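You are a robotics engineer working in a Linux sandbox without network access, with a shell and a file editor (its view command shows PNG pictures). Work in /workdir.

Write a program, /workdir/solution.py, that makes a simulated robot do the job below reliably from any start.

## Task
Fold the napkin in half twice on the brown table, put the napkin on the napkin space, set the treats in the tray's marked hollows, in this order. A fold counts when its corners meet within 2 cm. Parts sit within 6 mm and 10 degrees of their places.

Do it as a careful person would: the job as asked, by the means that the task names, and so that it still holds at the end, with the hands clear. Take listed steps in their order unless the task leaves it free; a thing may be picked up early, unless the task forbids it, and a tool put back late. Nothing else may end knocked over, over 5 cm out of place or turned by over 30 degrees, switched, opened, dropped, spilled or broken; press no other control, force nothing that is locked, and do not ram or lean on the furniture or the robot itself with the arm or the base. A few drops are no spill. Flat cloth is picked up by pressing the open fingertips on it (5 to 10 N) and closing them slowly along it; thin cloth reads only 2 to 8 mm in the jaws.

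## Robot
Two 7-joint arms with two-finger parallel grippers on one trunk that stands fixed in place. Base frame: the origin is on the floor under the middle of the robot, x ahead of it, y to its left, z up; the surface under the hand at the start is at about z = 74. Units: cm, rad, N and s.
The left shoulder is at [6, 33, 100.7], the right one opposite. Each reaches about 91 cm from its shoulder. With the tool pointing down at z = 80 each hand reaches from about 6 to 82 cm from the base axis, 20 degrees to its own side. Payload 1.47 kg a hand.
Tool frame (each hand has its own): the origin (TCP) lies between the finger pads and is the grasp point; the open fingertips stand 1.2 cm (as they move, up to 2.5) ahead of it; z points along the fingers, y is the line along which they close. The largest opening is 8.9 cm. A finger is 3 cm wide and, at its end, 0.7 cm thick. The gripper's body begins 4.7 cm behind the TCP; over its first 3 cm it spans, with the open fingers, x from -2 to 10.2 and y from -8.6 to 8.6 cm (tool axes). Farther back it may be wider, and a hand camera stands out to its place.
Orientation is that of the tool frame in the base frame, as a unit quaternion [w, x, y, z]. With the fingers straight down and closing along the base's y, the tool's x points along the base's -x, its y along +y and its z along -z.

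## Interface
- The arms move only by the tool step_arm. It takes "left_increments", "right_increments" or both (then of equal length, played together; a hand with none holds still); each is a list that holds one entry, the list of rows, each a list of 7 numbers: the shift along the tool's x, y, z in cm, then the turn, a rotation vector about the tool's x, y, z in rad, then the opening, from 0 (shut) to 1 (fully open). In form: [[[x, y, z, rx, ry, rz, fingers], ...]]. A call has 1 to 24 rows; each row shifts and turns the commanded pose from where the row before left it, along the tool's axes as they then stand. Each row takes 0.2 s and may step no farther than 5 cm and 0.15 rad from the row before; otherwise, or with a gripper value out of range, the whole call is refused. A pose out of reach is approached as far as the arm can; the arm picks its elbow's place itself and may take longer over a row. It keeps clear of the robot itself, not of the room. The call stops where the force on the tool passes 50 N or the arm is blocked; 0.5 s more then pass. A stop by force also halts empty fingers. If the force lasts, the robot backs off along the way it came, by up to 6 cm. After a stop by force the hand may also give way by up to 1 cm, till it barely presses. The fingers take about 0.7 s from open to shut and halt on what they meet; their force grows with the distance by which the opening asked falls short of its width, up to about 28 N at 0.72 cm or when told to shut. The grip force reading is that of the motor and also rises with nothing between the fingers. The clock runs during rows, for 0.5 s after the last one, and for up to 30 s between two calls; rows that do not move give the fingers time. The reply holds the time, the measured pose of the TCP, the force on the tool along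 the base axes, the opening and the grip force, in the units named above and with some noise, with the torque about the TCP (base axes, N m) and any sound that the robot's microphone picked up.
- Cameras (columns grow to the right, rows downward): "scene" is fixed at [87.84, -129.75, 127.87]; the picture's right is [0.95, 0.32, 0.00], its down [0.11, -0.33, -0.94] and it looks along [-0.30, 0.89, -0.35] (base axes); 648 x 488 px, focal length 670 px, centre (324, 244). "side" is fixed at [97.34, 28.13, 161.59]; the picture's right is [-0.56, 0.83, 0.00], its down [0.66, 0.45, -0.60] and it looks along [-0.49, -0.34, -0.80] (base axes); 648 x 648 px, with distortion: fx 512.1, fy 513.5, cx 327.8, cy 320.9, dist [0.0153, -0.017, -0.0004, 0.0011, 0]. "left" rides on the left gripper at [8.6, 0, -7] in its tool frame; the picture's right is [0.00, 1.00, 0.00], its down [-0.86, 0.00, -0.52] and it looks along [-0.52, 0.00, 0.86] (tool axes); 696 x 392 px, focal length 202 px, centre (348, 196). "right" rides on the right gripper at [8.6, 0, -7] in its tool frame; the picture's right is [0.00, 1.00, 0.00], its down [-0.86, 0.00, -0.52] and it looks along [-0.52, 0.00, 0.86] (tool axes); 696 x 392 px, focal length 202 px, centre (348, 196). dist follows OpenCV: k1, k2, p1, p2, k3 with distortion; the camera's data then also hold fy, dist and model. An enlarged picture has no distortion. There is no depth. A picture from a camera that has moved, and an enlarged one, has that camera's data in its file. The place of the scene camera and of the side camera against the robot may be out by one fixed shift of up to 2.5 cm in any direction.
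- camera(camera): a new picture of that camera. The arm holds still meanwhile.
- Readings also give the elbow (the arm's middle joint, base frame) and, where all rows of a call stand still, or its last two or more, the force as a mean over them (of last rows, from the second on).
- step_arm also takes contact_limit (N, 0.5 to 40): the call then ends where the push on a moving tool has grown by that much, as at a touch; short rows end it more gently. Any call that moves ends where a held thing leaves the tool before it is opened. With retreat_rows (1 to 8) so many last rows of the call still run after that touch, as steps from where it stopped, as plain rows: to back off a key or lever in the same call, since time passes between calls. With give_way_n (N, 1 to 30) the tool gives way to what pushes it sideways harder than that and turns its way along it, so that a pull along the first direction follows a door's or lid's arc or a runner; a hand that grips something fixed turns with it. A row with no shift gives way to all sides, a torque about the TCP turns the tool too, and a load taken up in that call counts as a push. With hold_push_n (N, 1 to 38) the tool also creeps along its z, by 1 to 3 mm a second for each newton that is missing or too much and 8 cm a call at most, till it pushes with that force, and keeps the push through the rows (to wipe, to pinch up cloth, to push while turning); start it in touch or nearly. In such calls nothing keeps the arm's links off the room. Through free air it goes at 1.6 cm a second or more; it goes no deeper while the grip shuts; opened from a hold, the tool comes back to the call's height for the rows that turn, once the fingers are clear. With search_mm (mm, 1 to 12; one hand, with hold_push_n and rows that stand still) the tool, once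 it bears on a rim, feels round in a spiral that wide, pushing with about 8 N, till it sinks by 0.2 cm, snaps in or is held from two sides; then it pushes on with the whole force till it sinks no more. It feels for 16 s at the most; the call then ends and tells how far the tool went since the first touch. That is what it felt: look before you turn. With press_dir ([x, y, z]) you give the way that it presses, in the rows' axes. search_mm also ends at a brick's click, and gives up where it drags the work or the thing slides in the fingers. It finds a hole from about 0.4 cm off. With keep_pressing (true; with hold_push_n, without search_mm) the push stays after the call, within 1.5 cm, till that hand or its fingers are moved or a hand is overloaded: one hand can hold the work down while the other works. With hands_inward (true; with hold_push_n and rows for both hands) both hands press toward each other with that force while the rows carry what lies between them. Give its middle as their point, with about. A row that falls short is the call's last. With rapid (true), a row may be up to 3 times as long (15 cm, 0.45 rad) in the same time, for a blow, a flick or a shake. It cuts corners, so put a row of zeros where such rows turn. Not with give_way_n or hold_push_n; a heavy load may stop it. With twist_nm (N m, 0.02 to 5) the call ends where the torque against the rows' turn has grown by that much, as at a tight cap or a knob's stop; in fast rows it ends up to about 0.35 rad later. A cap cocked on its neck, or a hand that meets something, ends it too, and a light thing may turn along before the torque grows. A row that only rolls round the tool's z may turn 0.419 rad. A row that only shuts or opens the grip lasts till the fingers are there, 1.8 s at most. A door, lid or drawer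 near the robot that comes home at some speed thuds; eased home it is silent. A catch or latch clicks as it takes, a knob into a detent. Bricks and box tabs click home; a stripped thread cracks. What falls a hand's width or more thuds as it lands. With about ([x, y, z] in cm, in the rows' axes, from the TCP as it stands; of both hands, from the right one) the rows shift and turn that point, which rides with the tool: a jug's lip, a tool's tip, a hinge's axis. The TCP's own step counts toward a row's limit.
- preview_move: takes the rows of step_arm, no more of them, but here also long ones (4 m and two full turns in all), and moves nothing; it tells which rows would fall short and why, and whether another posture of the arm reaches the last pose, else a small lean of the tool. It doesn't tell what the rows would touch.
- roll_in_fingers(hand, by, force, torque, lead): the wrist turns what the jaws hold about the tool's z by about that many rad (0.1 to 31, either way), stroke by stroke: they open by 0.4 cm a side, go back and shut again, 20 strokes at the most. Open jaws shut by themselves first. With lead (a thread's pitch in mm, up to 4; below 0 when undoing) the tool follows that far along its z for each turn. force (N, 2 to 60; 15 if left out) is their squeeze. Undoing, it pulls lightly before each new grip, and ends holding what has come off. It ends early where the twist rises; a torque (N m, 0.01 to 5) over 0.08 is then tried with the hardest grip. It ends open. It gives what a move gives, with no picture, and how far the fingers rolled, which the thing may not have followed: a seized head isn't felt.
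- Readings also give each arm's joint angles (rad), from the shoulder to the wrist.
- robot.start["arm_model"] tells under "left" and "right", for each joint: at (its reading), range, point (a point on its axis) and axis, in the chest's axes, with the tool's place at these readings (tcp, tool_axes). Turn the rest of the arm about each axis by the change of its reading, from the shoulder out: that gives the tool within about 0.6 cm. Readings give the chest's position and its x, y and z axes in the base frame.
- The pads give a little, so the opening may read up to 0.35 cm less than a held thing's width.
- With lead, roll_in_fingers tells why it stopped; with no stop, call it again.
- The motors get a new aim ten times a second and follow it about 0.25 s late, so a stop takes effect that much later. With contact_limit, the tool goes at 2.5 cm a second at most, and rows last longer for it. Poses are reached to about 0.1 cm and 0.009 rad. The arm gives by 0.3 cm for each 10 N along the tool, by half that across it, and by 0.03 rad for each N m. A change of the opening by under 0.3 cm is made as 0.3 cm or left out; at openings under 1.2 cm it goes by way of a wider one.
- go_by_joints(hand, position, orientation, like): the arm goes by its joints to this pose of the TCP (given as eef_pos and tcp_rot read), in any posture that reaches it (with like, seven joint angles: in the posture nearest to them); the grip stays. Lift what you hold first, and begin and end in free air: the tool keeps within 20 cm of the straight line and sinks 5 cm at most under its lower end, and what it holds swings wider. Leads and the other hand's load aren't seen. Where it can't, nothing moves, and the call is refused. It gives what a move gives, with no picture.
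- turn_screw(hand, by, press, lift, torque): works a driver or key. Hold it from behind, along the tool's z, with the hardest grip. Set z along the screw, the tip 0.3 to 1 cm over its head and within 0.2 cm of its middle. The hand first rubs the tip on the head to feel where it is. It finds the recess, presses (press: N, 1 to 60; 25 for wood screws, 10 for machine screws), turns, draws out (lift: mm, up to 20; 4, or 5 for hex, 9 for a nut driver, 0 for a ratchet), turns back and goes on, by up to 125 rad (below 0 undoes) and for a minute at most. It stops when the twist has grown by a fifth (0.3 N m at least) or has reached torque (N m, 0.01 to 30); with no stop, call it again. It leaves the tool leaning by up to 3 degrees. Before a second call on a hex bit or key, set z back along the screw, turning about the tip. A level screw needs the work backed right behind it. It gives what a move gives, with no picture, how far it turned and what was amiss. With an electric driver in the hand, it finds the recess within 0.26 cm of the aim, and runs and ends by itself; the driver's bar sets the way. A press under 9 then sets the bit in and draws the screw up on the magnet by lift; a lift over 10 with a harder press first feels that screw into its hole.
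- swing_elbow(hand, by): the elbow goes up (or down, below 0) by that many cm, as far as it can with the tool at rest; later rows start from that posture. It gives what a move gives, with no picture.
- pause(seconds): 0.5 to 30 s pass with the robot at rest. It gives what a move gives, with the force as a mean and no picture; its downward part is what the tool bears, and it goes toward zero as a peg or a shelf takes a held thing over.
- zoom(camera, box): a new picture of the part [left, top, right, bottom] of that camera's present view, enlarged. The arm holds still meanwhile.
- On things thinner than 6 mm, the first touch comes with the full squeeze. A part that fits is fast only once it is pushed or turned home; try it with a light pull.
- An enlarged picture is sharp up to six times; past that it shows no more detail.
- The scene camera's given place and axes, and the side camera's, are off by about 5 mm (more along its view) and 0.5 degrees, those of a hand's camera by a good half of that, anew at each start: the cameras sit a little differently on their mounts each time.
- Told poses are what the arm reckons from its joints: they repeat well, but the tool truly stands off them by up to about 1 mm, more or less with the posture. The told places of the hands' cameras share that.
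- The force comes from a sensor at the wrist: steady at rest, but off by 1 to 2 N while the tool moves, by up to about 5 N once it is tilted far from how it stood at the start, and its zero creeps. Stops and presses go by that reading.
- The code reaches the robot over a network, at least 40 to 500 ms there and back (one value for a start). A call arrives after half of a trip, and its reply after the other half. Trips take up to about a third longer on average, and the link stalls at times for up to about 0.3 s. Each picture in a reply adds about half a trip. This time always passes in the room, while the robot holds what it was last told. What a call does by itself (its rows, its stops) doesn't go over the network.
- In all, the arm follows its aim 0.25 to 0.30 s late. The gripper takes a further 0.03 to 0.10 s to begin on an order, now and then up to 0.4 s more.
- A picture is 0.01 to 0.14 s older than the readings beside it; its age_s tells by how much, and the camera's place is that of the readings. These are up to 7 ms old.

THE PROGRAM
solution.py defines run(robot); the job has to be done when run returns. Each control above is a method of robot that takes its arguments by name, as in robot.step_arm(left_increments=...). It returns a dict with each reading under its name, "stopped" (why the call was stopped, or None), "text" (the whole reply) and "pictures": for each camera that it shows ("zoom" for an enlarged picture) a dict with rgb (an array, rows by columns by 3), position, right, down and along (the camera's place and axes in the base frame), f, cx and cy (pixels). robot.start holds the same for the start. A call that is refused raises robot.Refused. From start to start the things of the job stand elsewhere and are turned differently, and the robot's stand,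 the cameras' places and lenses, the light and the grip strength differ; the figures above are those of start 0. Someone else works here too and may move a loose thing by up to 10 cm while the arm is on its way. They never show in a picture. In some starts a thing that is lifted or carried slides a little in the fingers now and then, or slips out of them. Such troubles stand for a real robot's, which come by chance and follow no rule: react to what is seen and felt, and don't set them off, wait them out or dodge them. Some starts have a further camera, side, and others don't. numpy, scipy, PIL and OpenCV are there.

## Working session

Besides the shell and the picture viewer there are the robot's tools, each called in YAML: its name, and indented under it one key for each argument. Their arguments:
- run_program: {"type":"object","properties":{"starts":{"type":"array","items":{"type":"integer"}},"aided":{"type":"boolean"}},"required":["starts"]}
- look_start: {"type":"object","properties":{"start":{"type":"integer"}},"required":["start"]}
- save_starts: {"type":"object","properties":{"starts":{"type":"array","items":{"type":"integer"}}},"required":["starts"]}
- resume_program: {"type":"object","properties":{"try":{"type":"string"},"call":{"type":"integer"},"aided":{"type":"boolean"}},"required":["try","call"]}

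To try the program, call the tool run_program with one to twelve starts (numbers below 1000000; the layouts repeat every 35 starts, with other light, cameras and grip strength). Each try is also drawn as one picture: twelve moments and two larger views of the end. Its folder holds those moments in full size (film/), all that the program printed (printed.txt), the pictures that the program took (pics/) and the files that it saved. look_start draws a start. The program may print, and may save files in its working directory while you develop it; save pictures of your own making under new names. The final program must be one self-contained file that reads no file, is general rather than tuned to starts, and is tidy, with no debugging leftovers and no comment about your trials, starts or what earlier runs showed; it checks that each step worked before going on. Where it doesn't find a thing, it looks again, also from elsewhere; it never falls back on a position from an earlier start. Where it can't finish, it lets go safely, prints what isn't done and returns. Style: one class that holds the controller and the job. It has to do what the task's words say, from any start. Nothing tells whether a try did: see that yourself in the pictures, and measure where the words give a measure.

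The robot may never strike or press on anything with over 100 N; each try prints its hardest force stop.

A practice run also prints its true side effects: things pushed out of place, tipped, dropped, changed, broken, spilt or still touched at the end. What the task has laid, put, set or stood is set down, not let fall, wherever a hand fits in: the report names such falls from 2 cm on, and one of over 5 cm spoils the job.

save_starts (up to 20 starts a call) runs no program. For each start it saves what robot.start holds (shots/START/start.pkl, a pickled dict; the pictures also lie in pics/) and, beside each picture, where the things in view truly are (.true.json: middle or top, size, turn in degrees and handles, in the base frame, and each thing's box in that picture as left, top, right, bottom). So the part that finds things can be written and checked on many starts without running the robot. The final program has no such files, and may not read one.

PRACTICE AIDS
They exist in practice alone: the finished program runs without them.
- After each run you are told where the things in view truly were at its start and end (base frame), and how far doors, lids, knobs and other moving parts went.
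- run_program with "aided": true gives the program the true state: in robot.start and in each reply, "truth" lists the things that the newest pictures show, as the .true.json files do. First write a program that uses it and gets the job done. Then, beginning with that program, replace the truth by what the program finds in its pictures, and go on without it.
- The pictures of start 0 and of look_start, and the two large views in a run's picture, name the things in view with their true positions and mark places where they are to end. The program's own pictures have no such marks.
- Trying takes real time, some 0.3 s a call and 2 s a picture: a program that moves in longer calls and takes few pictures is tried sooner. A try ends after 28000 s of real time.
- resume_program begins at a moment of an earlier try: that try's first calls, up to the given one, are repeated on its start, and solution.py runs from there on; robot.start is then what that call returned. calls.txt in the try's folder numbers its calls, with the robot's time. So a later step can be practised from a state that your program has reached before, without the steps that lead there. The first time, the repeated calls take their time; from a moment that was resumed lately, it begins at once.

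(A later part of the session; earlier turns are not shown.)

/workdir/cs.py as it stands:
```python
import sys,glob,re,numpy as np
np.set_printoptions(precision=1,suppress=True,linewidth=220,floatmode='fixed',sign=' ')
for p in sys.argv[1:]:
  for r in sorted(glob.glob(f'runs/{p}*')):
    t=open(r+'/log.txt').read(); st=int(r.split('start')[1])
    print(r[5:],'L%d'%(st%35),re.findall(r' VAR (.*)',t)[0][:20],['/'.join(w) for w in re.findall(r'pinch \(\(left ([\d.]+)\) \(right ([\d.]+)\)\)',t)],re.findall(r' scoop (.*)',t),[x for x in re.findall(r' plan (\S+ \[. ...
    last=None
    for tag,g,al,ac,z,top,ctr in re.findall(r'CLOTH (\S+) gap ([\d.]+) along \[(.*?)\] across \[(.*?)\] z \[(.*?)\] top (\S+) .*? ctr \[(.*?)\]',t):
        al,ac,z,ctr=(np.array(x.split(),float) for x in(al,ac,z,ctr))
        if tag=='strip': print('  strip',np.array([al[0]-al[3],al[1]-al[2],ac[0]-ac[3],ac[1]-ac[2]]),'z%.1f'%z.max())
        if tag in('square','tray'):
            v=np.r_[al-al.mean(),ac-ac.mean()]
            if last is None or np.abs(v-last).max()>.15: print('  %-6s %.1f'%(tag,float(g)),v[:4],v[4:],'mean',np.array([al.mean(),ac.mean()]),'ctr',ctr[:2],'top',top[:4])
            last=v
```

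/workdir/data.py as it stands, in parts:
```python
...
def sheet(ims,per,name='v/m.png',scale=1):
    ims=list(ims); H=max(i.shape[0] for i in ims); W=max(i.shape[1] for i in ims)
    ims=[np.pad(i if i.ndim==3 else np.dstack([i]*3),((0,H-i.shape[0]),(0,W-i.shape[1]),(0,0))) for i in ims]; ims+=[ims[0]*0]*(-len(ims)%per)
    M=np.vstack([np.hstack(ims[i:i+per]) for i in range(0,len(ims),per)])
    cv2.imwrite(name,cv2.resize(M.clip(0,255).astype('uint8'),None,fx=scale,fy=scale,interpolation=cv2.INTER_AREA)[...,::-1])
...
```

run_program:
  starts: [2745,2750,2748,2756,2755,2738,2742,2754,2757,2736,2760,2740]
  aided: true

```text
start 2745: the program ran to its end; ended at 534 s after 261 calls; force stops 0; side effects: none; picture: runs/068_start2745/film.png
truly, at the start (base frame, cm): napkin middle [39.1, 6.9, 74.2], its own corners [[22.5, 21.9, 74.0], [23.6, -9.2, 74.0], [55.5, -8.5, 74.1], [54.4, 23.4, 74.0]], 100% lying open; brown table top [56.0, -10.0, 74.0], turned -90.0 degrees; napkin space top [36.0, -37.2, 74.8], turned -83.0 degrees; wooden treat tray middle [37.1, -46.3, 74.9], turned -83.0 degrees; small milk bottle middle [46.3, -18.7, 79.2], turned 155.0 degrees; mince pie middle [57.1, -32.9, 75.4], turned 123.0 degrees; small orange middle [68.2, -50.3, 76.2], turned -140.0 degrees; small apple middle [69.5, -35.2, 76.4], turned -57.0 degrees; carrot middle [66.8, -19.0, 75.1], turned 7.0 degrees; blue greeting card middle [82.0, 2.0, 79.3], turned -81.0 degrees; green greeting card middle [82.0, 18.0, 79.3], turned -96.0 degrees
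truly, at the end (base frame, cm): napkin middle [36.3, -37.1, 75.3], its own corners [[42.3, -28.7, 75.5], [41.4, -30.2, 74.8], [41.0, -30.4, 74.8], [42.2, -29.5, 75.5]], 19% lying open; brown table top [56.0, -10.0, 74.0], turned -90.0 degrees; napkin space top [36.0, -37.2, 74.8], turned -83.0 degrees; wooden treat tray middle [37.1, -46.3, 74.9], turned -83.0 degrees; small milk bottle middle [44.6, -54.9, 80.0], turned 86.0 degrees; mince pie middle [33.8, -56.4, 76.2], turned 68.0 degrees; small orange middle [45.5, -62.4, 77.0], turned -161.0 degrees; small apple middle [34.6, -63.9, 77.2], turned -102.0 degrees; carrot middle [37.5, -50.5, 75.9], turned -83.0 degrees
The napkin lies folded on its space and all treats sit in their hollows.
strip 0.4 square 1.2 square 1.5 square 1.5 square 1.8 tray 2.2 tray 2.1 end 2.3 car 0.25 z75.9 t89 pie 0.03 z76.2 t0 app 0.21 z77.2 t0 ora 0.13 z77.0 t0 mil 0.23 z80.0 t0 real 1274

start 2750: the program ran to its end; ended at 542 s after 293 calls; force stops 0; side effects: none; picture: runs/068_start2750/film.png
truly, at the start (base frame, cm): napkin middle [47.2, 20.9, 74.2], its own corners [[31.4, 36.7, 74.0], [30.9, 5.6, 74.0], [62.8, 4.7, 74.1], [63.3, 36.6, 74.0]], 100% lying open; brown table top [56.0, 0.0, 74.0], turned -90.0 degrees; napkin space top [34.8, -19.0, 74.8], turned -86.0 degrees; wooden treat tray middle [35.4, -28.2, 74.9], turned -86.0 degrees; small milk bottle middle [68.1, -5.1, 79.2], turned 177.0 degrees; mince pie middle [59.0, -19.9, 75.4], turned -13.0 degrees; small orange middle [59.5, -40.3, 76.2], turned 180.0 degrees; small apple middle [55.2, -29.2, 76.4], turned 94.0 degrees; carrot middle [59.3, -8.2, 75.1], turned 8.0 degrees; blue greeting card middle [82.0, 12.0, 79.3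], turned -81.0 degrees
truly, at the end (base frame, cm): napkin middle [35.2, -20.2, 75.1], its own corners [[42.5, -12.6, 74.8], [42.1, -13.1, 74.9], [42.1, -13.2, 74.8], [41.8, -12.5, 75.1]], 22% lying open; brown table top [56.0, 0.0, 74.0], turned -90.0 degrees; napkin space top [34.8, -20.2, 74.8], turned -86.0 degrees; wooden treat tray middle [35.4, -29.3, 74.9], turned -86.0 degrees; small milk bottle middle [42.4, -38.5, 80.0], turned 96.0 degrees; mince pie middle [31.8, -39.3, 76.2], turned 72.0 degrees; small orange middle [42.8, -46.0, 77.0], turned 171.0 degrees; small apple middle [32.2, -46.9, 77.2], turned 165.0 degrees; carrot middle [35.8, -34.0, 76.0], turned -88.0 degrees
The napkin lies folded on its space and all treats sit in their hollows.
strip 0.2 square 0.9 square 0.8 tray 0.9 tray 0.9 end 0.8 car 0.30 z76.0 t89 pie 0.24 z76.2 t0 app 0.32 z77.2 t0 ora 0.14 z77.0 t0 mil 0.15 z80.0 t0 real 1009

start 2748: the program ran to its end; ended at 429 s after 240 calls; force stops 0; side effects: none; picture: runs/068_start2748/film.png
truly, at the start (base frame, cm): napkin middle [42.7, 30.2, 74.2], its own corners [[23.0, 40.9, 74.0], [31.4, 10.9, 74.0], [62.3, 19.1, 74.1], [53.7, 49.9, 74.0]], 100% lying open; brown table top [56.0, 5.0, 74.0], turned -90.0 degrees; napkin space top [37.4, -9.1, 74.8], turned -85.0 degrees; wooden treat tray middle [38.1, -18.2, 74.9], turned -85.0 degrees; small milk bottle middle [69.4, -10.7, 79.2], turned -25.0 degrees; mince pie middle [66.5, -23.6, 75.4], turned 91.0 degrees; small orange middle [62.7, -36.8, 76.2], turned -39.0 degrees; small apple middle [59.6, -9.9, 76.4], turned 60.0 degrees; carrot middle [57.7, 1.5, 75.1], turned -1.0 degrees; blue greeting card middle [82.0, 17.0, 79.3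], turned -81.0 degrees
truly, at the end (base frame, cm): napkin middle [37.3, -9.0, 75.1], its own corners [[44.4, -1.2, 74.8], [42.3, -0.8, 74.9], [42.4, -1.1, 74.8], [43.8, -1.3, 75.0]], 22% lying open; brown table top [56.0, 5.0, 74.0], turned -90.0 degrees; napkin space top [37.4, -9.1, 74.8], turned -85.0 degrees; wooden treat tray middle [38.1, -18.2, 74.9], turned -85.0 degrees; small milk bottle middle [45.2, -27.3, 80.0], turned -96.0 degrees; mince pie middle [34.2, -28.3, 76.2], turned -8.0 degrees; small orange middle [45.8, -34.8, 77.0], turned -37.0 degrees; small apple middle [34.7, -35.6, 77.2], turned 112.0 degrees; carrot middle [38.5, -22.5, 75.9], turned -84.0 degrees
The napkin lies folded on its space and all treats sit in their hollows.
strip 0.4 square 1.5 square 1.7 tray 2.1 tray 2.1 end 2.1 car 0.12 z75.9 t89 pie 0.26 z76.2 t0 app 0.34 z77.2 t0 ora 0.18 z77.0 t0 mil 0.12 z80.0 t0 real 882

start 2756: the program ran to its end; ended at 617 s after 324 calls; force stops 0; side effects: none; picture: runs/068_start2756/film.png
truly, at the start (base frame, cm): napkin middle [47.2, 24.8, 74.2], its own corners [[32.7, 41.8, 74.0], [29.7, 10.8, 74.0], [61.5, 7.4, 74.1], [64.6, 39.2, 74.0]], 100% lying open; brown table top [56.0, 0.0, 74.0], turned -90.0 degrees; napkin space top [36.0, -20.8, 74.8], turned -91.0 degrees; wooden treat tray middle [35.8, -29.9, 74.9], turned -91.0 degrees; small milk bottle middle [72.2, -17.8, 79.2], turned -147.0 degrees; mince pie middle [54.6, -6.7, 75.4], turned 169.0 degrees; small orange middle [59.6, -28.9, 76.2], turned 14.0 degrees; small apple middle [72.7, -8.3, 76.4], turned -124.0 degrees; carrot middle [62.8, -3.2, 75.1], turned -8.0 degrees; green greeting card middle [82.0, 28.0, 79.3],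 turned -96.0 degrees; blue greeting card middle [82.0, 12.0, 79.3], turned -81.0 degrees; red greeting card middle [82.0, 44.0, 79.3], turned -76.0 degrees
truly, at the end (base frame, cm): napkin middle [36.4, -20.5, 75.1], its own corners [[43.6, -13.3, 74.8], [44.2, -13.8, 74.8], [44.2, -14.1, 74.8], [43.7, -13.9, 75.1]], 22% lying open; brown table top [56.0, 0.0, 74.0], turned -90.0 degrees; napkin space top [36.0, -20.8, 74.8], turned -91.0 degrees; wooden treat tray middle [35.8, -29.9, 74.9], turned -91.0 degrees; small milk bottle middle [41.9, -39.6, 80.0], turned 125.0 degrees; mince pie middle [30.9, -39.7, 76.2], turned 6.0 degrees; small orange middle [41.8, -47.2, 77.0], turned 61.0 degrees; small apple middle [30.8, -47.0, 77.2], turned -13.0 degrees; carrot middle [35.5, -34.5, 75.9], turned 88.0 degrees
I cannot find the milk.
The napkin lies folded on its space and all treats sit in their hollows.
strip 0.6 square 1.2 square 1.5 tray 1.0 tray 1.0 end 1.0 car 0.26 z75.9 t89 pie 0.34 z76.2 t0 app 0.20 z77.2 t0 ora 0.25 z77.0 t0 mil 0.15 z80.0 t0 real 1062

start 2755: the program ran to its end; ended at 450 s after 233 calls; force stops 0; side effects: none; picture: runs/068_start2755/film.png
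truly, at the start (base frame, cm): napkin middle [51.3, 33.1, 74.2], its own corners [[34.1, 47.4, 74.0], [36.4, 16.4, 74.0], [68.3, 18.4, 74.1], [66.0, 50.2, 74.0]], 100% lying open; brown table top [61.0, 10.0, 74.0], turned -90.0 degrees; napkin space top [40.0, -5.1, 74.8], turned -86.0 degrees; wooden treat tray middle [40.6, -14.2, 74.9], turned -86.0 degrees; small milk bottle middle [63.4, -19.9, 79.2], turned -130.0 degrees; mince pie middle [59.8, -3.9, 75.4], turned -15.0 degrees; small orange middle [74.5, -35.4, 76.2], turned 29.0 degrees; small apple middle [72.2, -8.9, 76.4], turned -63.0 degrees; carrot middle [70.9, 6.4, 75.1], turned 8.0 degrees; white greeting card middle [87.0, -36.0, 79.3], turned -106.0 degrees; green greeting card middle [87.0, 38.0, 79.3], turned -96.0 degrees; blue greeting card middle [87.0, 22.0, 79.3], turned -81.0 degrees
truly, at the end (base frame, cm): napkin middle [40.4, -5.2, 75.2], its own corners [[46.8, 3.1, 74.9], [47.3, 1.9, 74.9], [46.7, 2.8, 74.8], [47.1, 2.4, 75.0]], 22% lying open; brown table top [61.0, 10.0, 74.0], turned -90.0 degrees; napkin space top [40.0, -5.1, 74.8], turned -86.0 degrees; wooden treat tray middle [40.6, -14.2, 74.9], turned -86.0 degrees; small milk bottle middle [47.5, -23.2, 80.0], turned -150.0 degrees; mince pie middle [36.9, -23.9, 76.2], turned -127.0 degrees; small orange middle [47.9, -30.8, 77.0], turned 77.0 degrees; small apple middle [37.4, -31.6, 77.2], turned 1.0 degrees; carrot middle [41.2, -18.6, 76.0], turned -86.0 degrees
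The napkin lies folded on its space and all treats sit in their hollows.
strip 0.7 square 1.2 square 1.1 tray 1.2 tray 1.3 end 1.3 car 0.32 z76.0 t89 pie 0.26 z76.2 t0 app 0.22 z77.2 t0 ora 0.02 z77.0 t0 mil 0.22 z80.0 t0 real 884

start 2738: the program ran to its end; ended at 452 s after 222 calls; force stops 0; side effects: none; picture: runs/068_start2738/film.png
truly, at the start (base frame, cm): napkin middle [52.6, 33.0, 74.2], its own corners [[36.1, 48.1, 74.0], [37.0, 17.0, 74.0], [68.9, 17.5, 74.1], [68.0, 49.4, 74.0]], 100% lying open; brown table top [61.0, 10.0, 74.0], turned -90.0 degrees; napkin space top [41.5, -7.9, 74.8], turned -89.0 degrees; wooden treat tray middle [41.7, -17.0, 74.9], turned -89.0 degrees; small milk bottle middle [73.7, -14.9, 79.2], turned -47.0 degrees; mince pie middle [62.7, -14.3, 75.4], turned -149.0 degrees; small orange middle [74.8, -29.2, 76.2], turned 154.0 degrees; small apple middle [75.5, 5.7, 76.4], turned 9.0 degrees; carrot middle [65.5, -0.8, 75.1], turned 36.0 degrees
truly, at the end (base frame, cm): napkin middle [41.6, -7.7, 75.1], its own corners [[48.8, -0.6, 75.4], [48.6, -0.3, 74.9], [48.4, -0.4, 74.8], [49.0, -1.0, 75.5]], 22% lying open; brown table top [61.0, 10.0, 74.0], turned -90.0 degrees; napkin space top [41.5, -7.9, 74.8], turned -89.0 degrees; wooden treat tray middle [41.7, -17.0, 74.9], turned -89.0 degrees; small milk bottle middle [48.2, -26.6, 80.0], turned 16.0 degrees; mince pie middle [37.3, -26.7, 76.2], turned 84.0 degrees; small orange middle [48.5, -34.0, 77.0], turned 150.0 degrees; small apple middle [37.6, -34.1, 77.2], turned 58.0 degrees; carrot middle [42.0, -21.3, 76.0], turned 91.0 degrees
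The napkin lies folded on its space and all treats sit in their hollows.
strip 0.3 square 1.2 square 1.2 tray 1.3 tray 1.2 end 1.1 car 0.25 z76.0 t89 pie 0.09 z76.2 t0 app 0.07 z77.2 t0 ora 0.29 z77.0 t0 mil 0.15 z80.0 t0 real 934

start 2742: the program ran to its end; ended at 443 s after 218 calls; force stops 0; side effects: none; picture: runs/068_start2742/film.png
truly, at the start (base frame, cm): napkin middle [48.8, 35.9, 74.2], its own corners [[31.1, 49.6, 74.0], [34.5, 18.6, 74.0], [66.4, 21.8, 74.1], [62.8, 53.5, 74.0]], 100% lying open; brown table top [66.0, 10.0, 74.0], turned -90.0 degrees; napkin space top [44.3, 1.4, 74.8], turned -89.0 degrees; wooden treat tray middle [44.5, -7.8, 74.9], turned -89.0 degrees; small milk bottle middle [81.0, -2.7, 79.2], turned -122.0 degrees; mince pie middle [78.7, -17.0, 75.4], turned -76.0 degrees; small orange middle [61.8, -37.7, 76.2], turned 35.0 degrees; small apple middle [66.8, -17.0, 76.4], turned 43.0 degrees; carrot middle [67.4, -1.9, 75.1], turned 27.0 degrees
truly, at the end (base frame, cm): napkin middle [44.4, 1.5, 75.2], its own corners [[51.3, 9.1, 74.9], [51.1, 8.6, 74.8], [50.9, 9.2, 74.8], [51.6, 8.4, 75.0]], 21% lying open; brown table top [66.0, 10.0, 74.0], turned -90.0 degrees; napkin space top [44.3, 1.4, 74.8], turned -89.0 degrees; wooden treat tray middle [44.5, -7.8, 74.9], turned -89.0 degrees; small milk bottle middle [50.9, -17.4, 80.0], turned -85.0 degrees; mince pie middle [40.1, -17.5, 76.2], turned -4.0 degrees; small orange middle [51.1, -24.8, 77.0], turned 50.0 degrees; small apple middle [40.3, -25.1, 77.2], turned 102.0 degrees; carrot middle [44.7, -12.2, 75.9], turned 92.0 degrees
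The napkin lies folded on its space and all treats sit in their hollows.
strip 0.6 square 1.0 square 1.0 tray 1.2 tray 1.1 end 1.1 car 0.14 z75.9 t89 pie 0.04 z76.2 t0 app 0.22 z77.2 t0 ora 0.18 z77.0 t0 mil 0.10 z80.0 t0 real 842

start 2754: the program ran to its end; ended at 222 s after 100 calls; force stops 0; side effects: none; picture: runs/068_start2754/film.png
truly, at the start (base frame, cm): napkin middle [51.0, 35.8, 74.2], its own corners [[34.9, 51.3, 74.0], [34.9, 20.2, 74.0], [66.9, 19.8, 74.1], [66.9, 51.8, 74.0]], 100% lying open; brown table top [66.0, 10.0, 74.0], turned -90.0 degrees; napkin space top [51.5, -1.7, 74.8], turned -86.0 degrees; wooden treat tray middle [52.1, -10.8, 74.9], turned -86.0 degrees; small milk bottle middle [79.9, -12.1, 79.2], turned -139.0 degrees; mince pie middle [76.1, -23.2, 75.4], turned 170.0 degrees; small orange middle [67.6, -42.3, 76.2], turned -117.0 degrees; small apple middle [78.4, 9.8, 76.4], turned -69.0 degrees; carrot middle [69.5, 0.5, 75.1], turned 9.0 degrees
truly, at the end (base frame, cm): napkin middle [52.5, -1.7, 75.4], its own corners [[59.7, 5.0, 74.8], [58.4, 4.1, 74.9], [58.5, 5.4, 74.8], [59.6, 5.1, 74.9]], 20% lying open; brown table top [66.0, 10.0, 74.0], turned -90.0 degrees; napkin space top [51.5, -1.7, 74.8], turned -86.0 degrees; wooden treat tray middle [52.1, -10.8, 74.9], turned -86.0 degrees; small milk bottle middle [79.9, -12.1, 79.2], turned -139.0 degrees; mince pie middle [76.1, -23.2, 75.4], turned 170.0 degrees; small orange middle [67.6, -42.3, 76.2], turned -117.0 degrees; small apple middle [78.4, 9.8, 76.4], turned -69.0 degrees; carrot middle [69.5, 0.5, 75.1], turned 9.0 degrees
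I do not see the napkin lie flat with its corners together. Not done: put it on the napkin space; set the treats in their hollows.
strip 0.5 square 1.3 square 1.1 tray 1.6 end 1.6 car 23.19 z75.1 t89 pie 27.84 z75.4 t0 app 48.02 z76.4 t0 ora 17.00 z76.2 t0 mil 22.27 z79.2 t0 real 618

start 2757: the program ran to its end; ended at 577 s after 327 calls; force stops 0; side effects: none; picture: runs/068_start2757/film.png
truly, at the start (base frame, cm): napkin middle [56.3, 24.2, 74.2], its own corners [[36.9, 35.4, 74.0], [44.5, 5.2, 74.0], [75.6, 12.6, 74.1], [67.8, 43.6, 74.0]], 100% lying open; brown table top [66.0, 0.0, 74.0], turned -90.0 degrees; napkin space top [44.8, -21.9, 74.8], turned -88.0 degrees; wooden treat tray middle [45.0, -31.0, 74.9], turned -88.0 degrees; small milk bottle middle [50.8, -2.4, 79.2], turned 56.0 degrees; mince pie middle [64.5, -18.6, 75.4], turned -98.0 degrees; small orange middle [77.1, -47.9, 76.2], turned 60.0 degrees; small apple middle [76.1, -23.7, 76.4], turned 7.0 degrees; carrot middle [62.2, -2.0, 75.1], turned -31.0 degrees
truly, at the end (base frame, cm): napkin middle [45.3, -22.1, 75.1], its own corners [[52.5, -14.3, 74.8], [51.2, -14.3, 74.9], [51.3, -14.4, 74.8], [52.2, -14.8, 74.9]], 21% lying open; brown table top [66.0, 0.0, 74.0], turned -90.0 degrees; napkin space top [44.8, -21.9, 74.8], turned -88.0 degrees; wooden treat tray middle [45.0, -31.0, 74.9], turned -88.0 degrees; small milk bottle middle [51.7, -40.4, 80.0], turned -131.0 degrees; mince pie middle [40.8, -40.8, 76.2], turned -84.0 degrees; small orange middle [51.7, -48.0, 77.0], turned 54.0 degrees; small apple middle [41.3, -48.1, 77.2], turned -88.0 degrees; carrot middle [45.3, -35.3, 76.0], turned 92.0 degrees
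The napkin lies folded on its space and all treats sit in their hollows.
strip 0.3 square 1.2 square 1.2 tray 1.1 tray 1.3 end 1.3 car 0.22 z76.0 t89 pie 0.07 z76.2 t0 app 0.33 z77.2 t0 ora 0.15 z77.0 t0 mil 0.24 z80.0 t0 real 970

start 2736: the program ran to its end; ended at 477 s after 227 calls; force stops 0; side effects: none; picture: runs/068_start2736/film.png
truly, at the start (base frame, cm): napkin middle [46.8, 30.6, 74.2], its own corners [[32.1, 47.5, 74.0], [29.4, 16.5, 74.0], [61.3, 13.3, 74.1], [64.0, 45.1, 74.0]], 100% lying open; brown table top [61.0, 5.0, 74.0], turned -90.0 degrees; napkin space top [43.3, -34.4, 74.8], turned 94.0 degrees; wooden treat tray middle [42.7, -25.3, 74.9], turned 94.0 degrees; small milk bottle middle [65.0, -17.1, 79.2], turned -48.0 degrees; mince pie middle [49.6, 4.1, 75.4], turned 103.0 degrees; small orange middle [67.1, -28.0, 76.2], turned 45.0 degrees; small apple middle [72.4, -2.2, 76.4], turned 96.0 degrees; carrot middle [65.1, 0.5, 75.1], turned -9.0 degrees
truly, at the end (base frame, cm): napkin middle [43.8, -34.4, 75.1], its own corners [[50.6, -26.6, 74.9], [50.6, -26.8, 74.9], [50.0, -26.9, 74.8], [50.2, -26.7, 74.9]], 22% lying open; brown table top [61.0, 5.0, 74.0], turned -90.0 degrees; napkin space top [43.3, -34.4, 74.8], turned 94.0 degrees; wooden treat tray middle [42.7, -25.3, 74.9], turned 94.0 degrees; small milk bottle middle [35.9, -16.0, 80.0], turned 16.0 degrees; mince pie middle [46.7, -15.5, 76.2], turned 2.0 degrees; small orange middle [35.5, -8.6, 77.0], turned 40.0 degrees; small apple middle [46.2, -7.8, 77.2], turned 153.0 degrees; carrot middle [42.8, -20.6, 76.0], turned -86.0 degrees
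The napkin lies folded on its space and all treats sit in their hollows.
strip 0.2 square 0.5 square 0.5 tray 0.5 tray 0.7 end 0.7 car 0.46 z76.0 t89 pie 0.10 z76.2 t0 app 0.23 z77.2 t0 ora 0.07 z77.0 t0 mil 0.08 z80.0 t0 real 859

start 2760: the program ran to its end; ended at 448 s after 234 calls; force stops 0; side effects: none; picture: runs/068_start2760/film.png
truly, at the start (base frame, cm): napkin middle [44.2, 24.0, 74.2], its own corners [[29.1, 40.5, 74.0], [27.2, 9.4, 74.0], [59.1, 7.1, 74.1], [61.0, 39.0, 74.0]], 100% lying open; brown table top [61.0, 5.0, 74.0], turned -90.0 degrees; napkin space top [39.9, -11.6, 74.8], turned -86.0 degrees; wooden treat tray middle [40.5, -20.7, 74.9], turned -86.0 degrees; small milk bottle middle [59.6, -14.0, 79.2], turned -124.0 degrees; mince pie middle [68.1, -0.1, 75.4], turned -11.0 degrees; small orange middle [70.6, -12.5, 76.2], turned 3.0 degrees; small apple middle [62.4, -39.7, 76.4], turned -164.0 degrees; carrot middle [60.1, 1.9, 75.1], turned 15.0 degrees
truly, at the end (base frame, cm): napkin middle [40.1, -11.3, 75.1], its own corners [[46.8, -3.6, 74.9], [46.7, -3.9, 74.8], [46.1, -3.7, 74.8], [47.1, -4.5, 74.9]], 21% lying open; brown table top [61.0, 5.0, 74.0], turned -90.0 degrees; napkin space top [39.9, -11.6, 74.8], turned -86.0 degrees; wooden treat tray middle [40.5, -20.7, 74.9], turned -86.0 degrees; small milk bottle middle [47.4, -29.9, 80.0], turned 161.0 degrees; mince pie middle [36.6, -30.5, 76.2], turned -125.0 degrees; small orange middle [47.9, -37.5, 77.0], turned -10.0 degrees; small apple middle [37.2, -38.1, 77.2], turned -86.0 degrees; carrot middle [40.7, -25.2, 76.0], turned 93.0 degrees
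The napkin lies folded on its space and all treats sit in their hollows.
strip 0.5 square 1.2 square 1.1 tray 1.3 tray 1.3 end 1.3 car 0.11 z76.0 t89 pie 0.09 z76.2 t0 app 0.16 z77.2 t0 ora 0.24 z77.0 t0 mil 0.10 z80.0 t0 real 816

start 2740: the program ran to its end; ended at 433 s after 241 calls; force stops 0; side effects: none; picture: runs/068_start2740/film.png
truly, at the start (base frame, cm): napkin middle [58.2, 27.3, 74.2], its own corners [[43.1, 43.8, 74.0], [41.2, 12.5, 74.0], [73.1, 10.9, 74.0], [75.1, 42.1, 74.0]], 100% lying open; brown table top [66.0, 5.0, 74.0], turned -90.0 degrees; napkin space top [50.8, -20.9, 74.8], turned -99.0 degrees; wooden treat tray middle [49.4, -29.9, 74.9], turned -99.0 degrees; small milk bottle middle [70.4, -34.9, 79.2], turned 169.0 degrees; mince pie middle [56.3, -0.7, 75.4], turned -111.0 degrees; small orange middle [72.4, -21.4, 76.2], turned -67.0 degrees; small apple middle [69.4, -11.2, 76.4], turned -137.0 degrees; carrot middle [72.3, 5.8, 75.2], turned -1.0 degrees
truly, at the end (base frame, cm): napkin middle [50.9, -20.8, 75.1], its own corners [[59.3, -14.9, 74.9], [59.1, -15.2, 74.8], [59.3, -15.3, 74.8], [59.3, -15.2, 75.1]], 21% lying open; brown table top [66.0, 5.0, 74.0], turned -90.0 degrees; napkin space top [50.8, -20.9, 74.8], turned -99.0 degrees; wooden treat tray middle [49.4, -29.9, 74.9], turned -99.0 degrees; small milk bottle middle [54.0, -40.5, 80.0], turned 101.0 degrees; mince pie middle [43.5, -39.0, 76.2], turned 174.0 degrees; small orange middle [53.0, -47.9, 77.0], turned -75.0 degrees; small apple middle [42.3, -46.0, 77.2], turned 154.0 degrees; carrot middle [49.1, -34.6, 75.9], turned -99.0 degrees
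The napkin lies folded on its space and all treats sit in their hollows.
strip 0.1 square 0.9 square 0.9 tray 0.4 tray 0.4 end 0.4 car 0.51 z75.9 t89 pie 0.30 z76.2 t0 app 0.02 z77.2 t0 ora 0.25 z77.0 t0 mil 0.13 z80.0 t0 real 797
```

```bash
cd /workdir; python cs.py 068
```

```text
068_start2736 L6 6 ['0.15/0.15', '0.28/0.24'] ['0.24'] [] 0 1
  strip [-0.1 -0.1  0.1  0.1] z74.1
  square 0.5 [-0.2 -0.1  0.3  0.0] [ 0.1  0.1  0.1 -0.2] mean [-7.9  7.8] ctr [-0.6  0.7] top 76.2
  tray   0.5 [-0.1  0.1  0.1 -0.0] [ 0.2  0.2 -0.2 -0.3] mean [-8.0  8.1] ctr [-0.8  0.9] top 76.3
  tray   0.7 [-0.1  0.1  0.1 -0.1] [ 0.3  0.2 -0.4 -0.2] mean [-7.8  8.2] ctr [-0.8  0.9] top 76.3
068_start2738 L8 8 ['0.16/0.16', '0.29/0.23'] ['0.20'] ['1.72 [ 47.03  30.18 121.21  22.97]'] 0 1
  strip [ 0.3  0.2 -0.1  0.1] z74.5
  square 1.2 [-0.3 -0.4  0.2  0.5] [-0.3 -0.3  0.3  0.2] mean [-8.3  7.6] ctr [-1.0  0.5] top 76.8
  tray   1.3 [ 0.1 -0.3 -0.3  0.4] [ 0.0 -0.1 -0.3  0.4] mean [-8.0  7.6] ctr [-0.8  0.6] top 77.1
068_start2740 L10 10 ['0.17/0.17', '0.27/0.24'] ['0.24'] ['1.24 [ 51.19  23.25 116.59  32.44]'] 0 1
  strip [-0.1  0.1 -0.1 -0.1] z74.1
  square 0.8 [-0.4 -0.2  0.4  0.3] [ 0.0 -0.5  0.2  0.1] mean [-8.2  7.7] ctr [-0.8  0.5] top 76.6
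  tray   0.4 [-0.3  0.0  0.1  0.0] [ 0.0 -0.1  0.0  0.0] mean [-7.7  8.1] ctr [-0.9  0.6] top 76.6
068_start2742 L12 12 ['0.15/0.15', '0.27/0.20'] ['0.20'] ['19.29 [ 47.45  35.46 106.82  -2.89]', '1.63 [ 44.27  22.87 181.91  11.36]'] 0 2
  strip [-0.3 -0.3 -0.6  0.2] z74.1
  square 1.0 [-0.5  0.4  0.3 -0.0] [-0.2  0.2  0.2 -0.2] mean [-7.6  8.2] ctr [-0.5  0.7] top 76.2
  tray   1.2 [-0.2  0.2 -0.4  0.5] [ 0.0 -0.2 -0.3  0.4] mean [-8.2  7.3] ctr [-0.9  0.5] top 76.9
068_start2745 L15 15 ['0.16/0.16', '0.27/0.19'] ['0.19 nip'] [] 0 1
  strip [ 0.1  0.0 -0.4 -0.1] z74.6
  square 1.2 [ 0.0 -0.2  0.1  0.0] [ 0.6 -0.2 -0.0 -0.3] mean [-7.8  7.9] ctr [-0.7  0.9] top 78.8
  square 1.5 [-0.4  0.1  0.8 -0.4] [ 0.5 -0.2 -0.1 -0.2] mean [-7.1  7.8] ctr [-0.7  0.7] top 76.2
  square 1.9 [-0.6  0.0  1.0 -0.6] [ 0.5 -0.2 -0.2 -0.2] mean [-6.8  8.0] ctr [-0.8  0.8] top 76.2
  tray   2.2 [-0.7  0.4  0.3 -0.2] [ 0.9 -0.6 -0.9  0.5] mean [-7.4  7.0] ctr [-0.8  0.8] top 77.1
  tray   2.1 [-0.9  0.5  0.5 -0.2] [ 0.8 -0.5 -0.8  0.5] mean [-7.4  7.0] ctr [-0.8  0.8] top 76.7
068_start2748 L18 18 ['0.17/0.17', '0.29/0.23'] ['0.20'] ['1.28 [ 45.39  30.15 115.17  17.98]'] 0 1
  strip [ 0.3  0.1  0.1 -0.4] z74.1
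  square 1.5 [ 0.2 -0.3  0.1  0.2] [ 0.5 -0.9 -0.2  0.5] mean [-8.2  7.5] ctr [-0.5  0.5] top 76.0
  tray   2.1 [ 0.3 -0.2 -0.4  0.3] [ 1.2 -0.7 -0.8  0.4] mean [-8.1  7.2] ctr [-0.6  0.6] top 77.2
  tray   2.1 [ 0.2 -0.4 -0.1  0.2] [ 1.2 -0.9 -0.8  0.5] mean [-8.0  7.2] ctr [-0.7  0.6] top 76.9
068_start2750 L20 20 ['0.16/0.16', '0.28/0.21'] ['0.21'] [] 2 1
  strip [ 0.1 -0.1  0.2  0.1] z74.1
  square 0.9 [-0.2 -0.3  0.4  0.0] [ 0.1 -0.3  0.3 -0.2] mean [-7.6  7.8] ctr [-0.4  0.5] top 75.9
  tray   0.9 [-0.2  0.4  0.4 -0.4] [ 0.4  0.0 -0.1 -0.4] mean [-7.4  8.1] ctr [-0.4  0.8] top 76.6
068_start2754 L24 24 ['0.15/0.15', '0.32/0.21'] ['0.21'] ['19.09 [ 52.07  31.8  109.24   3.17]', '4.84 [ 42.09  21.96 176.58   9.25]'] 0 0
  strip [-0.1 -0.3 -0.5  0.0] z74.1
  square 1.3 [-0.4  0.8  0.0 -0.5] [-0.0 -0.0 -0.0  0.1] mean [-7.4  8.0] ctr [-0.4  0.5] top 76.0
  tray   1.6 [-0.0  0.8 -0.5 -0.2] [ 0.7 -0.7 -0.5  0.6] mean [-6.5  8.9] ctr [-0.5  1.9] top 78.4
068_start2755 L25 25 ['0.14/0.14', '0.29/0.22'] ['0.32'] ['2.87 [ 44.63  33.91 112.07   6.99]'] 0 2
  strip [-0.4 -0.3 -0.6  0.2] z74.2
  square 1.2 [-0.7  0.5  0.1  0.0] [-0.1 -0.0  0.2  0.1] mean [-7.6  7.9] ctr [-0.4  0.6] top 76.7
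  tray   1.2 [-0.6  0.7 -0.2  0.2] [-0.1  0.2 -0.3  0.1] mean [-7.8  7.8] ctr [-0.5  0.7] top 76.6
068_start2756 L26 26 ['0.16/0.16', '0.32/0.24'] ['0.24'] [] 1 2
  strip [ 0.0  0.0  0.0  0.2] z74.6
  square 1.2 [-0.5  0.0  0.2  0.3] [-0.4  0.2  0.5 -0.2] mean [-8.0  8.0] ctr [-0.8  0.6] top 77.1
  square 1.5 [-0.6  0.0  0.5  0.1] [-0.5  0.2  0.5 -0.3] mean [-7.8  8.2] ctr [-0.9  0.7] top 76.0
  tray   1.0 [-0.5 -0.1  0.3  0.2] [-0.3  0.1  0.3 -0.2] mean [-7.9  8.1] ctr [-1.0  0.7] top 76.5
  tray   1.0 [-0.5  0.0  0.3  0.1] [-0.3  0.3  0.3 -0.2] mean [-7.9  8.1] ctr [-1.0  0.8] top 76.5
068_start2757 L27 27 ['0.16/0.16', '0.27/0.19'] ['0.19'] [] 1 3
  strip [-0.1  0.0  0.2  0.1] z74.1
  square 1.2 [-0.2 -0.1  0.3  0.2] [ 0.6 -0.6 -0.4  0.3] mean [-7.9  7.5] ctr [-0.2  0.8] top 76.2
  square 1.2 [-0.2 -0.1  0.1  0.3] [ 0.7 -0.5 -0.4  0.4] mean [-8.0  7.5] ctr [-0.5  0.6] top 75.6
  tray   1.3 [-0.1 -0.1 -0.0  0.3] [ 0.7 -0.6 -0.5  0.4] mean [-8.1  7.5] ctr [-0.6  0.8] top 76.5
068_start2760 L30 30 ['0.15/0.15', '0.27/0.24'] ['0.21'] [] 0 1
  strip [-0.3 -0.1 -0.4  0.2] z74.1
  square 1.2 [-0.1 -0.5  0.0  0.5] [ 0.1 -0.4  0.1  0.3] mean [-7.8  7.5] ctr [-0.6  0.4] top 75.9
  square 1.1 [-0.2 -0.5  0.2  0.4] [ 0.0 -0.3  0.0  0.2] mean [-8.0  7.5] ctr [-0.9  0.3] top 75.8
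  tray   1.4 [-0.3 -0.0 -0.3  0.7] [ 0.1 -0.0 -0.5  0.5] mean [-8.1  7.5] ctr [-1.1  0.4] top 76.7
```

```bash
cd /workdir; for s in 2745 2754; do echo == $s; grep -E "napkin \(16|stray|slide|scoop|STOPPED|SHORT|expected" runs/068_start$s/log.txt | tail -n +4 | cut -c1-170; done; echo == 2750; grep -vE "napkin|stray|mark|CLOTH|HANG|led|expected|sits|stem" runs/068_start2750/log.txt | cut -c1-190 | head -50;  echo == 2756; grep -vE "napkin|stray|mark|CLOTH|HANG|led|expected|sits|stem" runs/068_start2756/log.txt | cut -c1-190 | tail -32
```

```text
== 2745
78|187 napkin (16.00 16.00) 0.65 [48.95  9.47 74.  ] 203.94
78|187 stray 0.00
78|187 expected-off [ 0.1 -0.3] 4.00
81|192 slide right 0.25 [54.94 10.04 74.  ] [-23.93   2.22   0.  ] 73.17
91|220 napkin (16.00 16.00) 0.60 [30.9   7.33 74.  ] 285.11
91|220 stray 0.00
91|220 expected-off [-0.82  1.19] 8.00
94|224 napkin (16.00 16.00) 0.60 [30.89  7.25 74.  ] 285.11
94|224 stray 0.00
94|224 expected-off [ 0.08 -0.04] 0.00
97|229 slide right 0.22 [31.23 13.24 74.  ] [-0.24 -0.95  0.  ] -8.01
105|244 napkin (16.00 16.00) 0.59 [30.21  6.8  74.  ] 281.10
105|244 stray 0.00
105|244 expected-off [-0.34  0.44] 4.00
110|256 scoop 0.19 nip
116|273 napkin (16.00 16.00) 0.59 [ 35.81 -38.83  75.  ] 265.10
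116|273 stray 0.00
116|273 expected-off [1.02 0.36] -12.00
117|273 slide right 0.47 [ 38.19 -33.32  75.  ] [-1.68  1.34  0.  ] 12.00
125|290 napkin (16.00 16.00) 0.58 [ 35.58 -37.9   75.  ] 277.10
125|290 stray 0.00
125|290 expected-off [0.07 0.25] 0.00
== 2754
63|155 stray 0.00
63|155 expected-off [-0.25  0.18] 0.00
66|159 slide left 0.92 [51.25 19.33 74.  ] [-1.65 16.4   0.  ] 97.93
79|187 napkin (16.00 16.00) 0.76 [48.1  29.93 74.  ] 272.51
79|187 stray 0.00
79|187 expected-off [-0.04 -0.05] -2.00
84|198 scoop 0.21
89|208 napkin (16.00 16.00) 0.53 [46.29 -0.84 75.  ] 258.51
89|208 stray 6.80
91|210 napkin (16.00 16.00) 0.52 [46.26 -0.89 75.  ] 258.51
91|210 stray 6.92
93|214 napkin (16.00 16.00) 0.51 [46.25 -0.89 75.  ] 258.51
93|214 stray 6.96
93|214 expected-off [0. 0.] 0.00
== 2750
0|0 VAR 20
24|41 tray 0.92 None
26|47 plan 0.31 [ 46.62  18.77 107.4   32.08] 100
34|68 pinch ((left 0.16) (right 0.16))
45|91 plan 0.19 [ 46.19   8.41 200.71  24.16] 104
54|127 pinch ((left 0.28) (right 0.21))
55|131 SHORT {'left': array([-0. , -0. , -0.4]), 'right': array([-0. , -0.2, -0.6])} time_s: 130.6 | left_eef_pos: [61.95, 20.28, 90.13] | left_tcp_rot: [0.204, 0.572, 0.786, 0.117] | left_f
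67|154 tray 0.99 ([-0.1   0.06  0.  ] 0.03)
67|154 slide right 0.24 [55.89  9.96 74.  ] [-21.97   8.33   0.  ] 72.87
82|190 scoop 0.21
88|200 slide right 0.31 [ 36.66 -13.56  75.  ] [-0.73 -0.44  0.  ] 4.00
97|214 landed [0.14 0.14] dir 273.57 top 76.50
109|239 tray 0.73 ([-0.06 -0.12  0.  ] -0.01)
111|245 down carrot -0.09 2.39
116|251 tray 0.96 ([0.03 0.06 0.  ] 0.02)
128|270 tray 0.78 ([-0.05 -0.03  0.  ] -0.01)
130|276 down pie 0.00 5.24
135|285 tray 0.90 ([0.08 0.05 0.  ] -0.02)
150|308 tray 0.66 ([-0.07 -0.09  0.  ] -0.05)
152|313 down apple 0.07 5.41
157|321 tray 0.92 ([0.06 0.08 0.  ] 0.05)
176|348 tray 0 ()
178|349 tray 0.71 ([-0.01 -0.1   0.  ] -0.05)
180|356 down orange 0.00 5.20
185|362 tray 0.89 ([0.02 0.11 0.  ] 0.07)
187|364 tray 0.99 ([-0.01 -0.03  0.  ] 0.02)
189|366 tray 0.91 ([-0.03 -0.06  0.  ] -0.08)
207|400 tray 0 ()
209|402 tray 0.46 ([-0.01 -0.06  0.  ] 0.12)
211|403 tray 0.44 ([ 0.04 -0.01  0.  ] -0.03)
213|410 down milk -0.02 4.71
218|418 tray 0.93 ([0.04 0.08 0.  ] 0.09)
234|447 STOPPED step_arm stopped in row 6 (right hand): the held thing left the tool; the commanded pose is now the measured one time_s: 446.8 | left_eef_pos: [42.07, 47.05, 110.68] | left_t
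266|498 STOPPED step_arm stopped in row 3 (right hand): the held thing left the tool; the commanded pose is now the measured one time_s: 497.8 | left_eef_pos: [42.08, 47.05, 110.68] | left_t
276|516 tray 0.77 ([ 0.05 -1.27  0.  ] 0.37)
278|520 tray 0.77 ([ 0.01 -0.    0.  ] -0.07)
280|526 down carrot 0.39 2.07
285|532 tray 0.92 ([-0.03  0.1   0.  ] 0.03)
287|535 tray 0.96 ([0.01 0.01 0.  ] 0.02)
== 2756
129|284 down pie 0.02 5.28
134|293 tray 0.94 ([ 0.07 -0.03  0.  ] 0.02)
150|321 tray 0.76 ([-0.06  0.09  0.  ] 0.09)
152|327 down apple 0.17 5.36
157|336 tray 0.95 ([ 0.06 -0.1   0.  ] -0.07)
185|379 tray 0.77 ([0.11 0.02 0.  ] 0.01)
187|382 down milk 2.68 4.56
191|388 tray 0.94 ([-0.1  -0.01  0.  ] -0.04)
193|390 tray 1.00 ([0.02 0.04 0.  ] 0.03)
195|392 tray 0.96 ([-0.05 -0.01  0.  ] 0.04)
211|418 tray 0.76 ([0.11 0.02 0.  ] -0.12)
213|424 down orange -0.02 5.25
218|432 tray 0.91 ([-0.11 -0.06  0.  ] 0.05)
230|443 upright 180 ()
235|454 fetch right [ 37.36 -39.63  78.2 ] [19.   0.  -1.8] 8.33 79.66
236|456 STOPPED step_arm stopped in row 6 (right hand): the held thing left the tool; the commanded pose is now the measured one time_s: 455.5 | left_eef_pos: [42.0, 46.98, 110.66] | left_tc
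245|471 tray 0.71 ([0.11 0.09 0.  ] -0.05)
247|474 tray 0 ()
249|476 tray 0 ()
251|478 tray 0 ()
253|481 tray 0.90 ([-0.08 -0.01  0.  ] 0.07)
255|485 tray 0 ()
271|502 tray 0.73 ([0.07 0.02 0.  ] -0.05)
273|505 upright 180 ()
278|522 fetch right [ 37.78 -37.4   78.2 ] [19.   0.  -1.8] 2.14 -86.14
279|526 SHORT {'right': array([-0.2,  0.1, -0.6])} time_s: 526.0 | left_eef_pos: [42.03, 46.97, 110.67] | left_tcp_rot: [0.001, 0.985, 0.175, 0.0] | left_ft_force: [0.0, -0.7, 0.5] | left_to
285|537 upright 0.00 ((81.23 -30.00) (81.23 60.00))
300|574 tray 0.88 ([ 0.01 -0.01  0.  ] -0.09)
309|593 tray 0.41 ([-0.13 -4.23  0.  ] 0.18)
311|595 tray 0.52 ([-0.06 -0.02  0.  ] 0.28)
313|602 down milk 0.04 4.77
318|609 tray 0.96 ([-0.02 -0.04  0.  ] -0.14)
```

```bash
cd /workdir; python - <<'E'
import cv2,numpy as np
rows=[]
for s,sel in ('2745',(3,4,5,6)),('2745',(7,8,9,10)),('2754',(3,4,5,6)),('2748',(3,4,5,6)):
    im=cv2.imread(f'runs/068_start{s}/sheet.png'); cells=[im[y:y+300,x:x+400] for y in range(0,im.shape[0],300) for x in range(0,1600,400)]
    rows.append(np.hstack([cells[min(i,len(cells)-1)] for i in sel]))
cv2.imwrite('v/m.png',np.vstack(rows))
E
```

```text
(no output)
```

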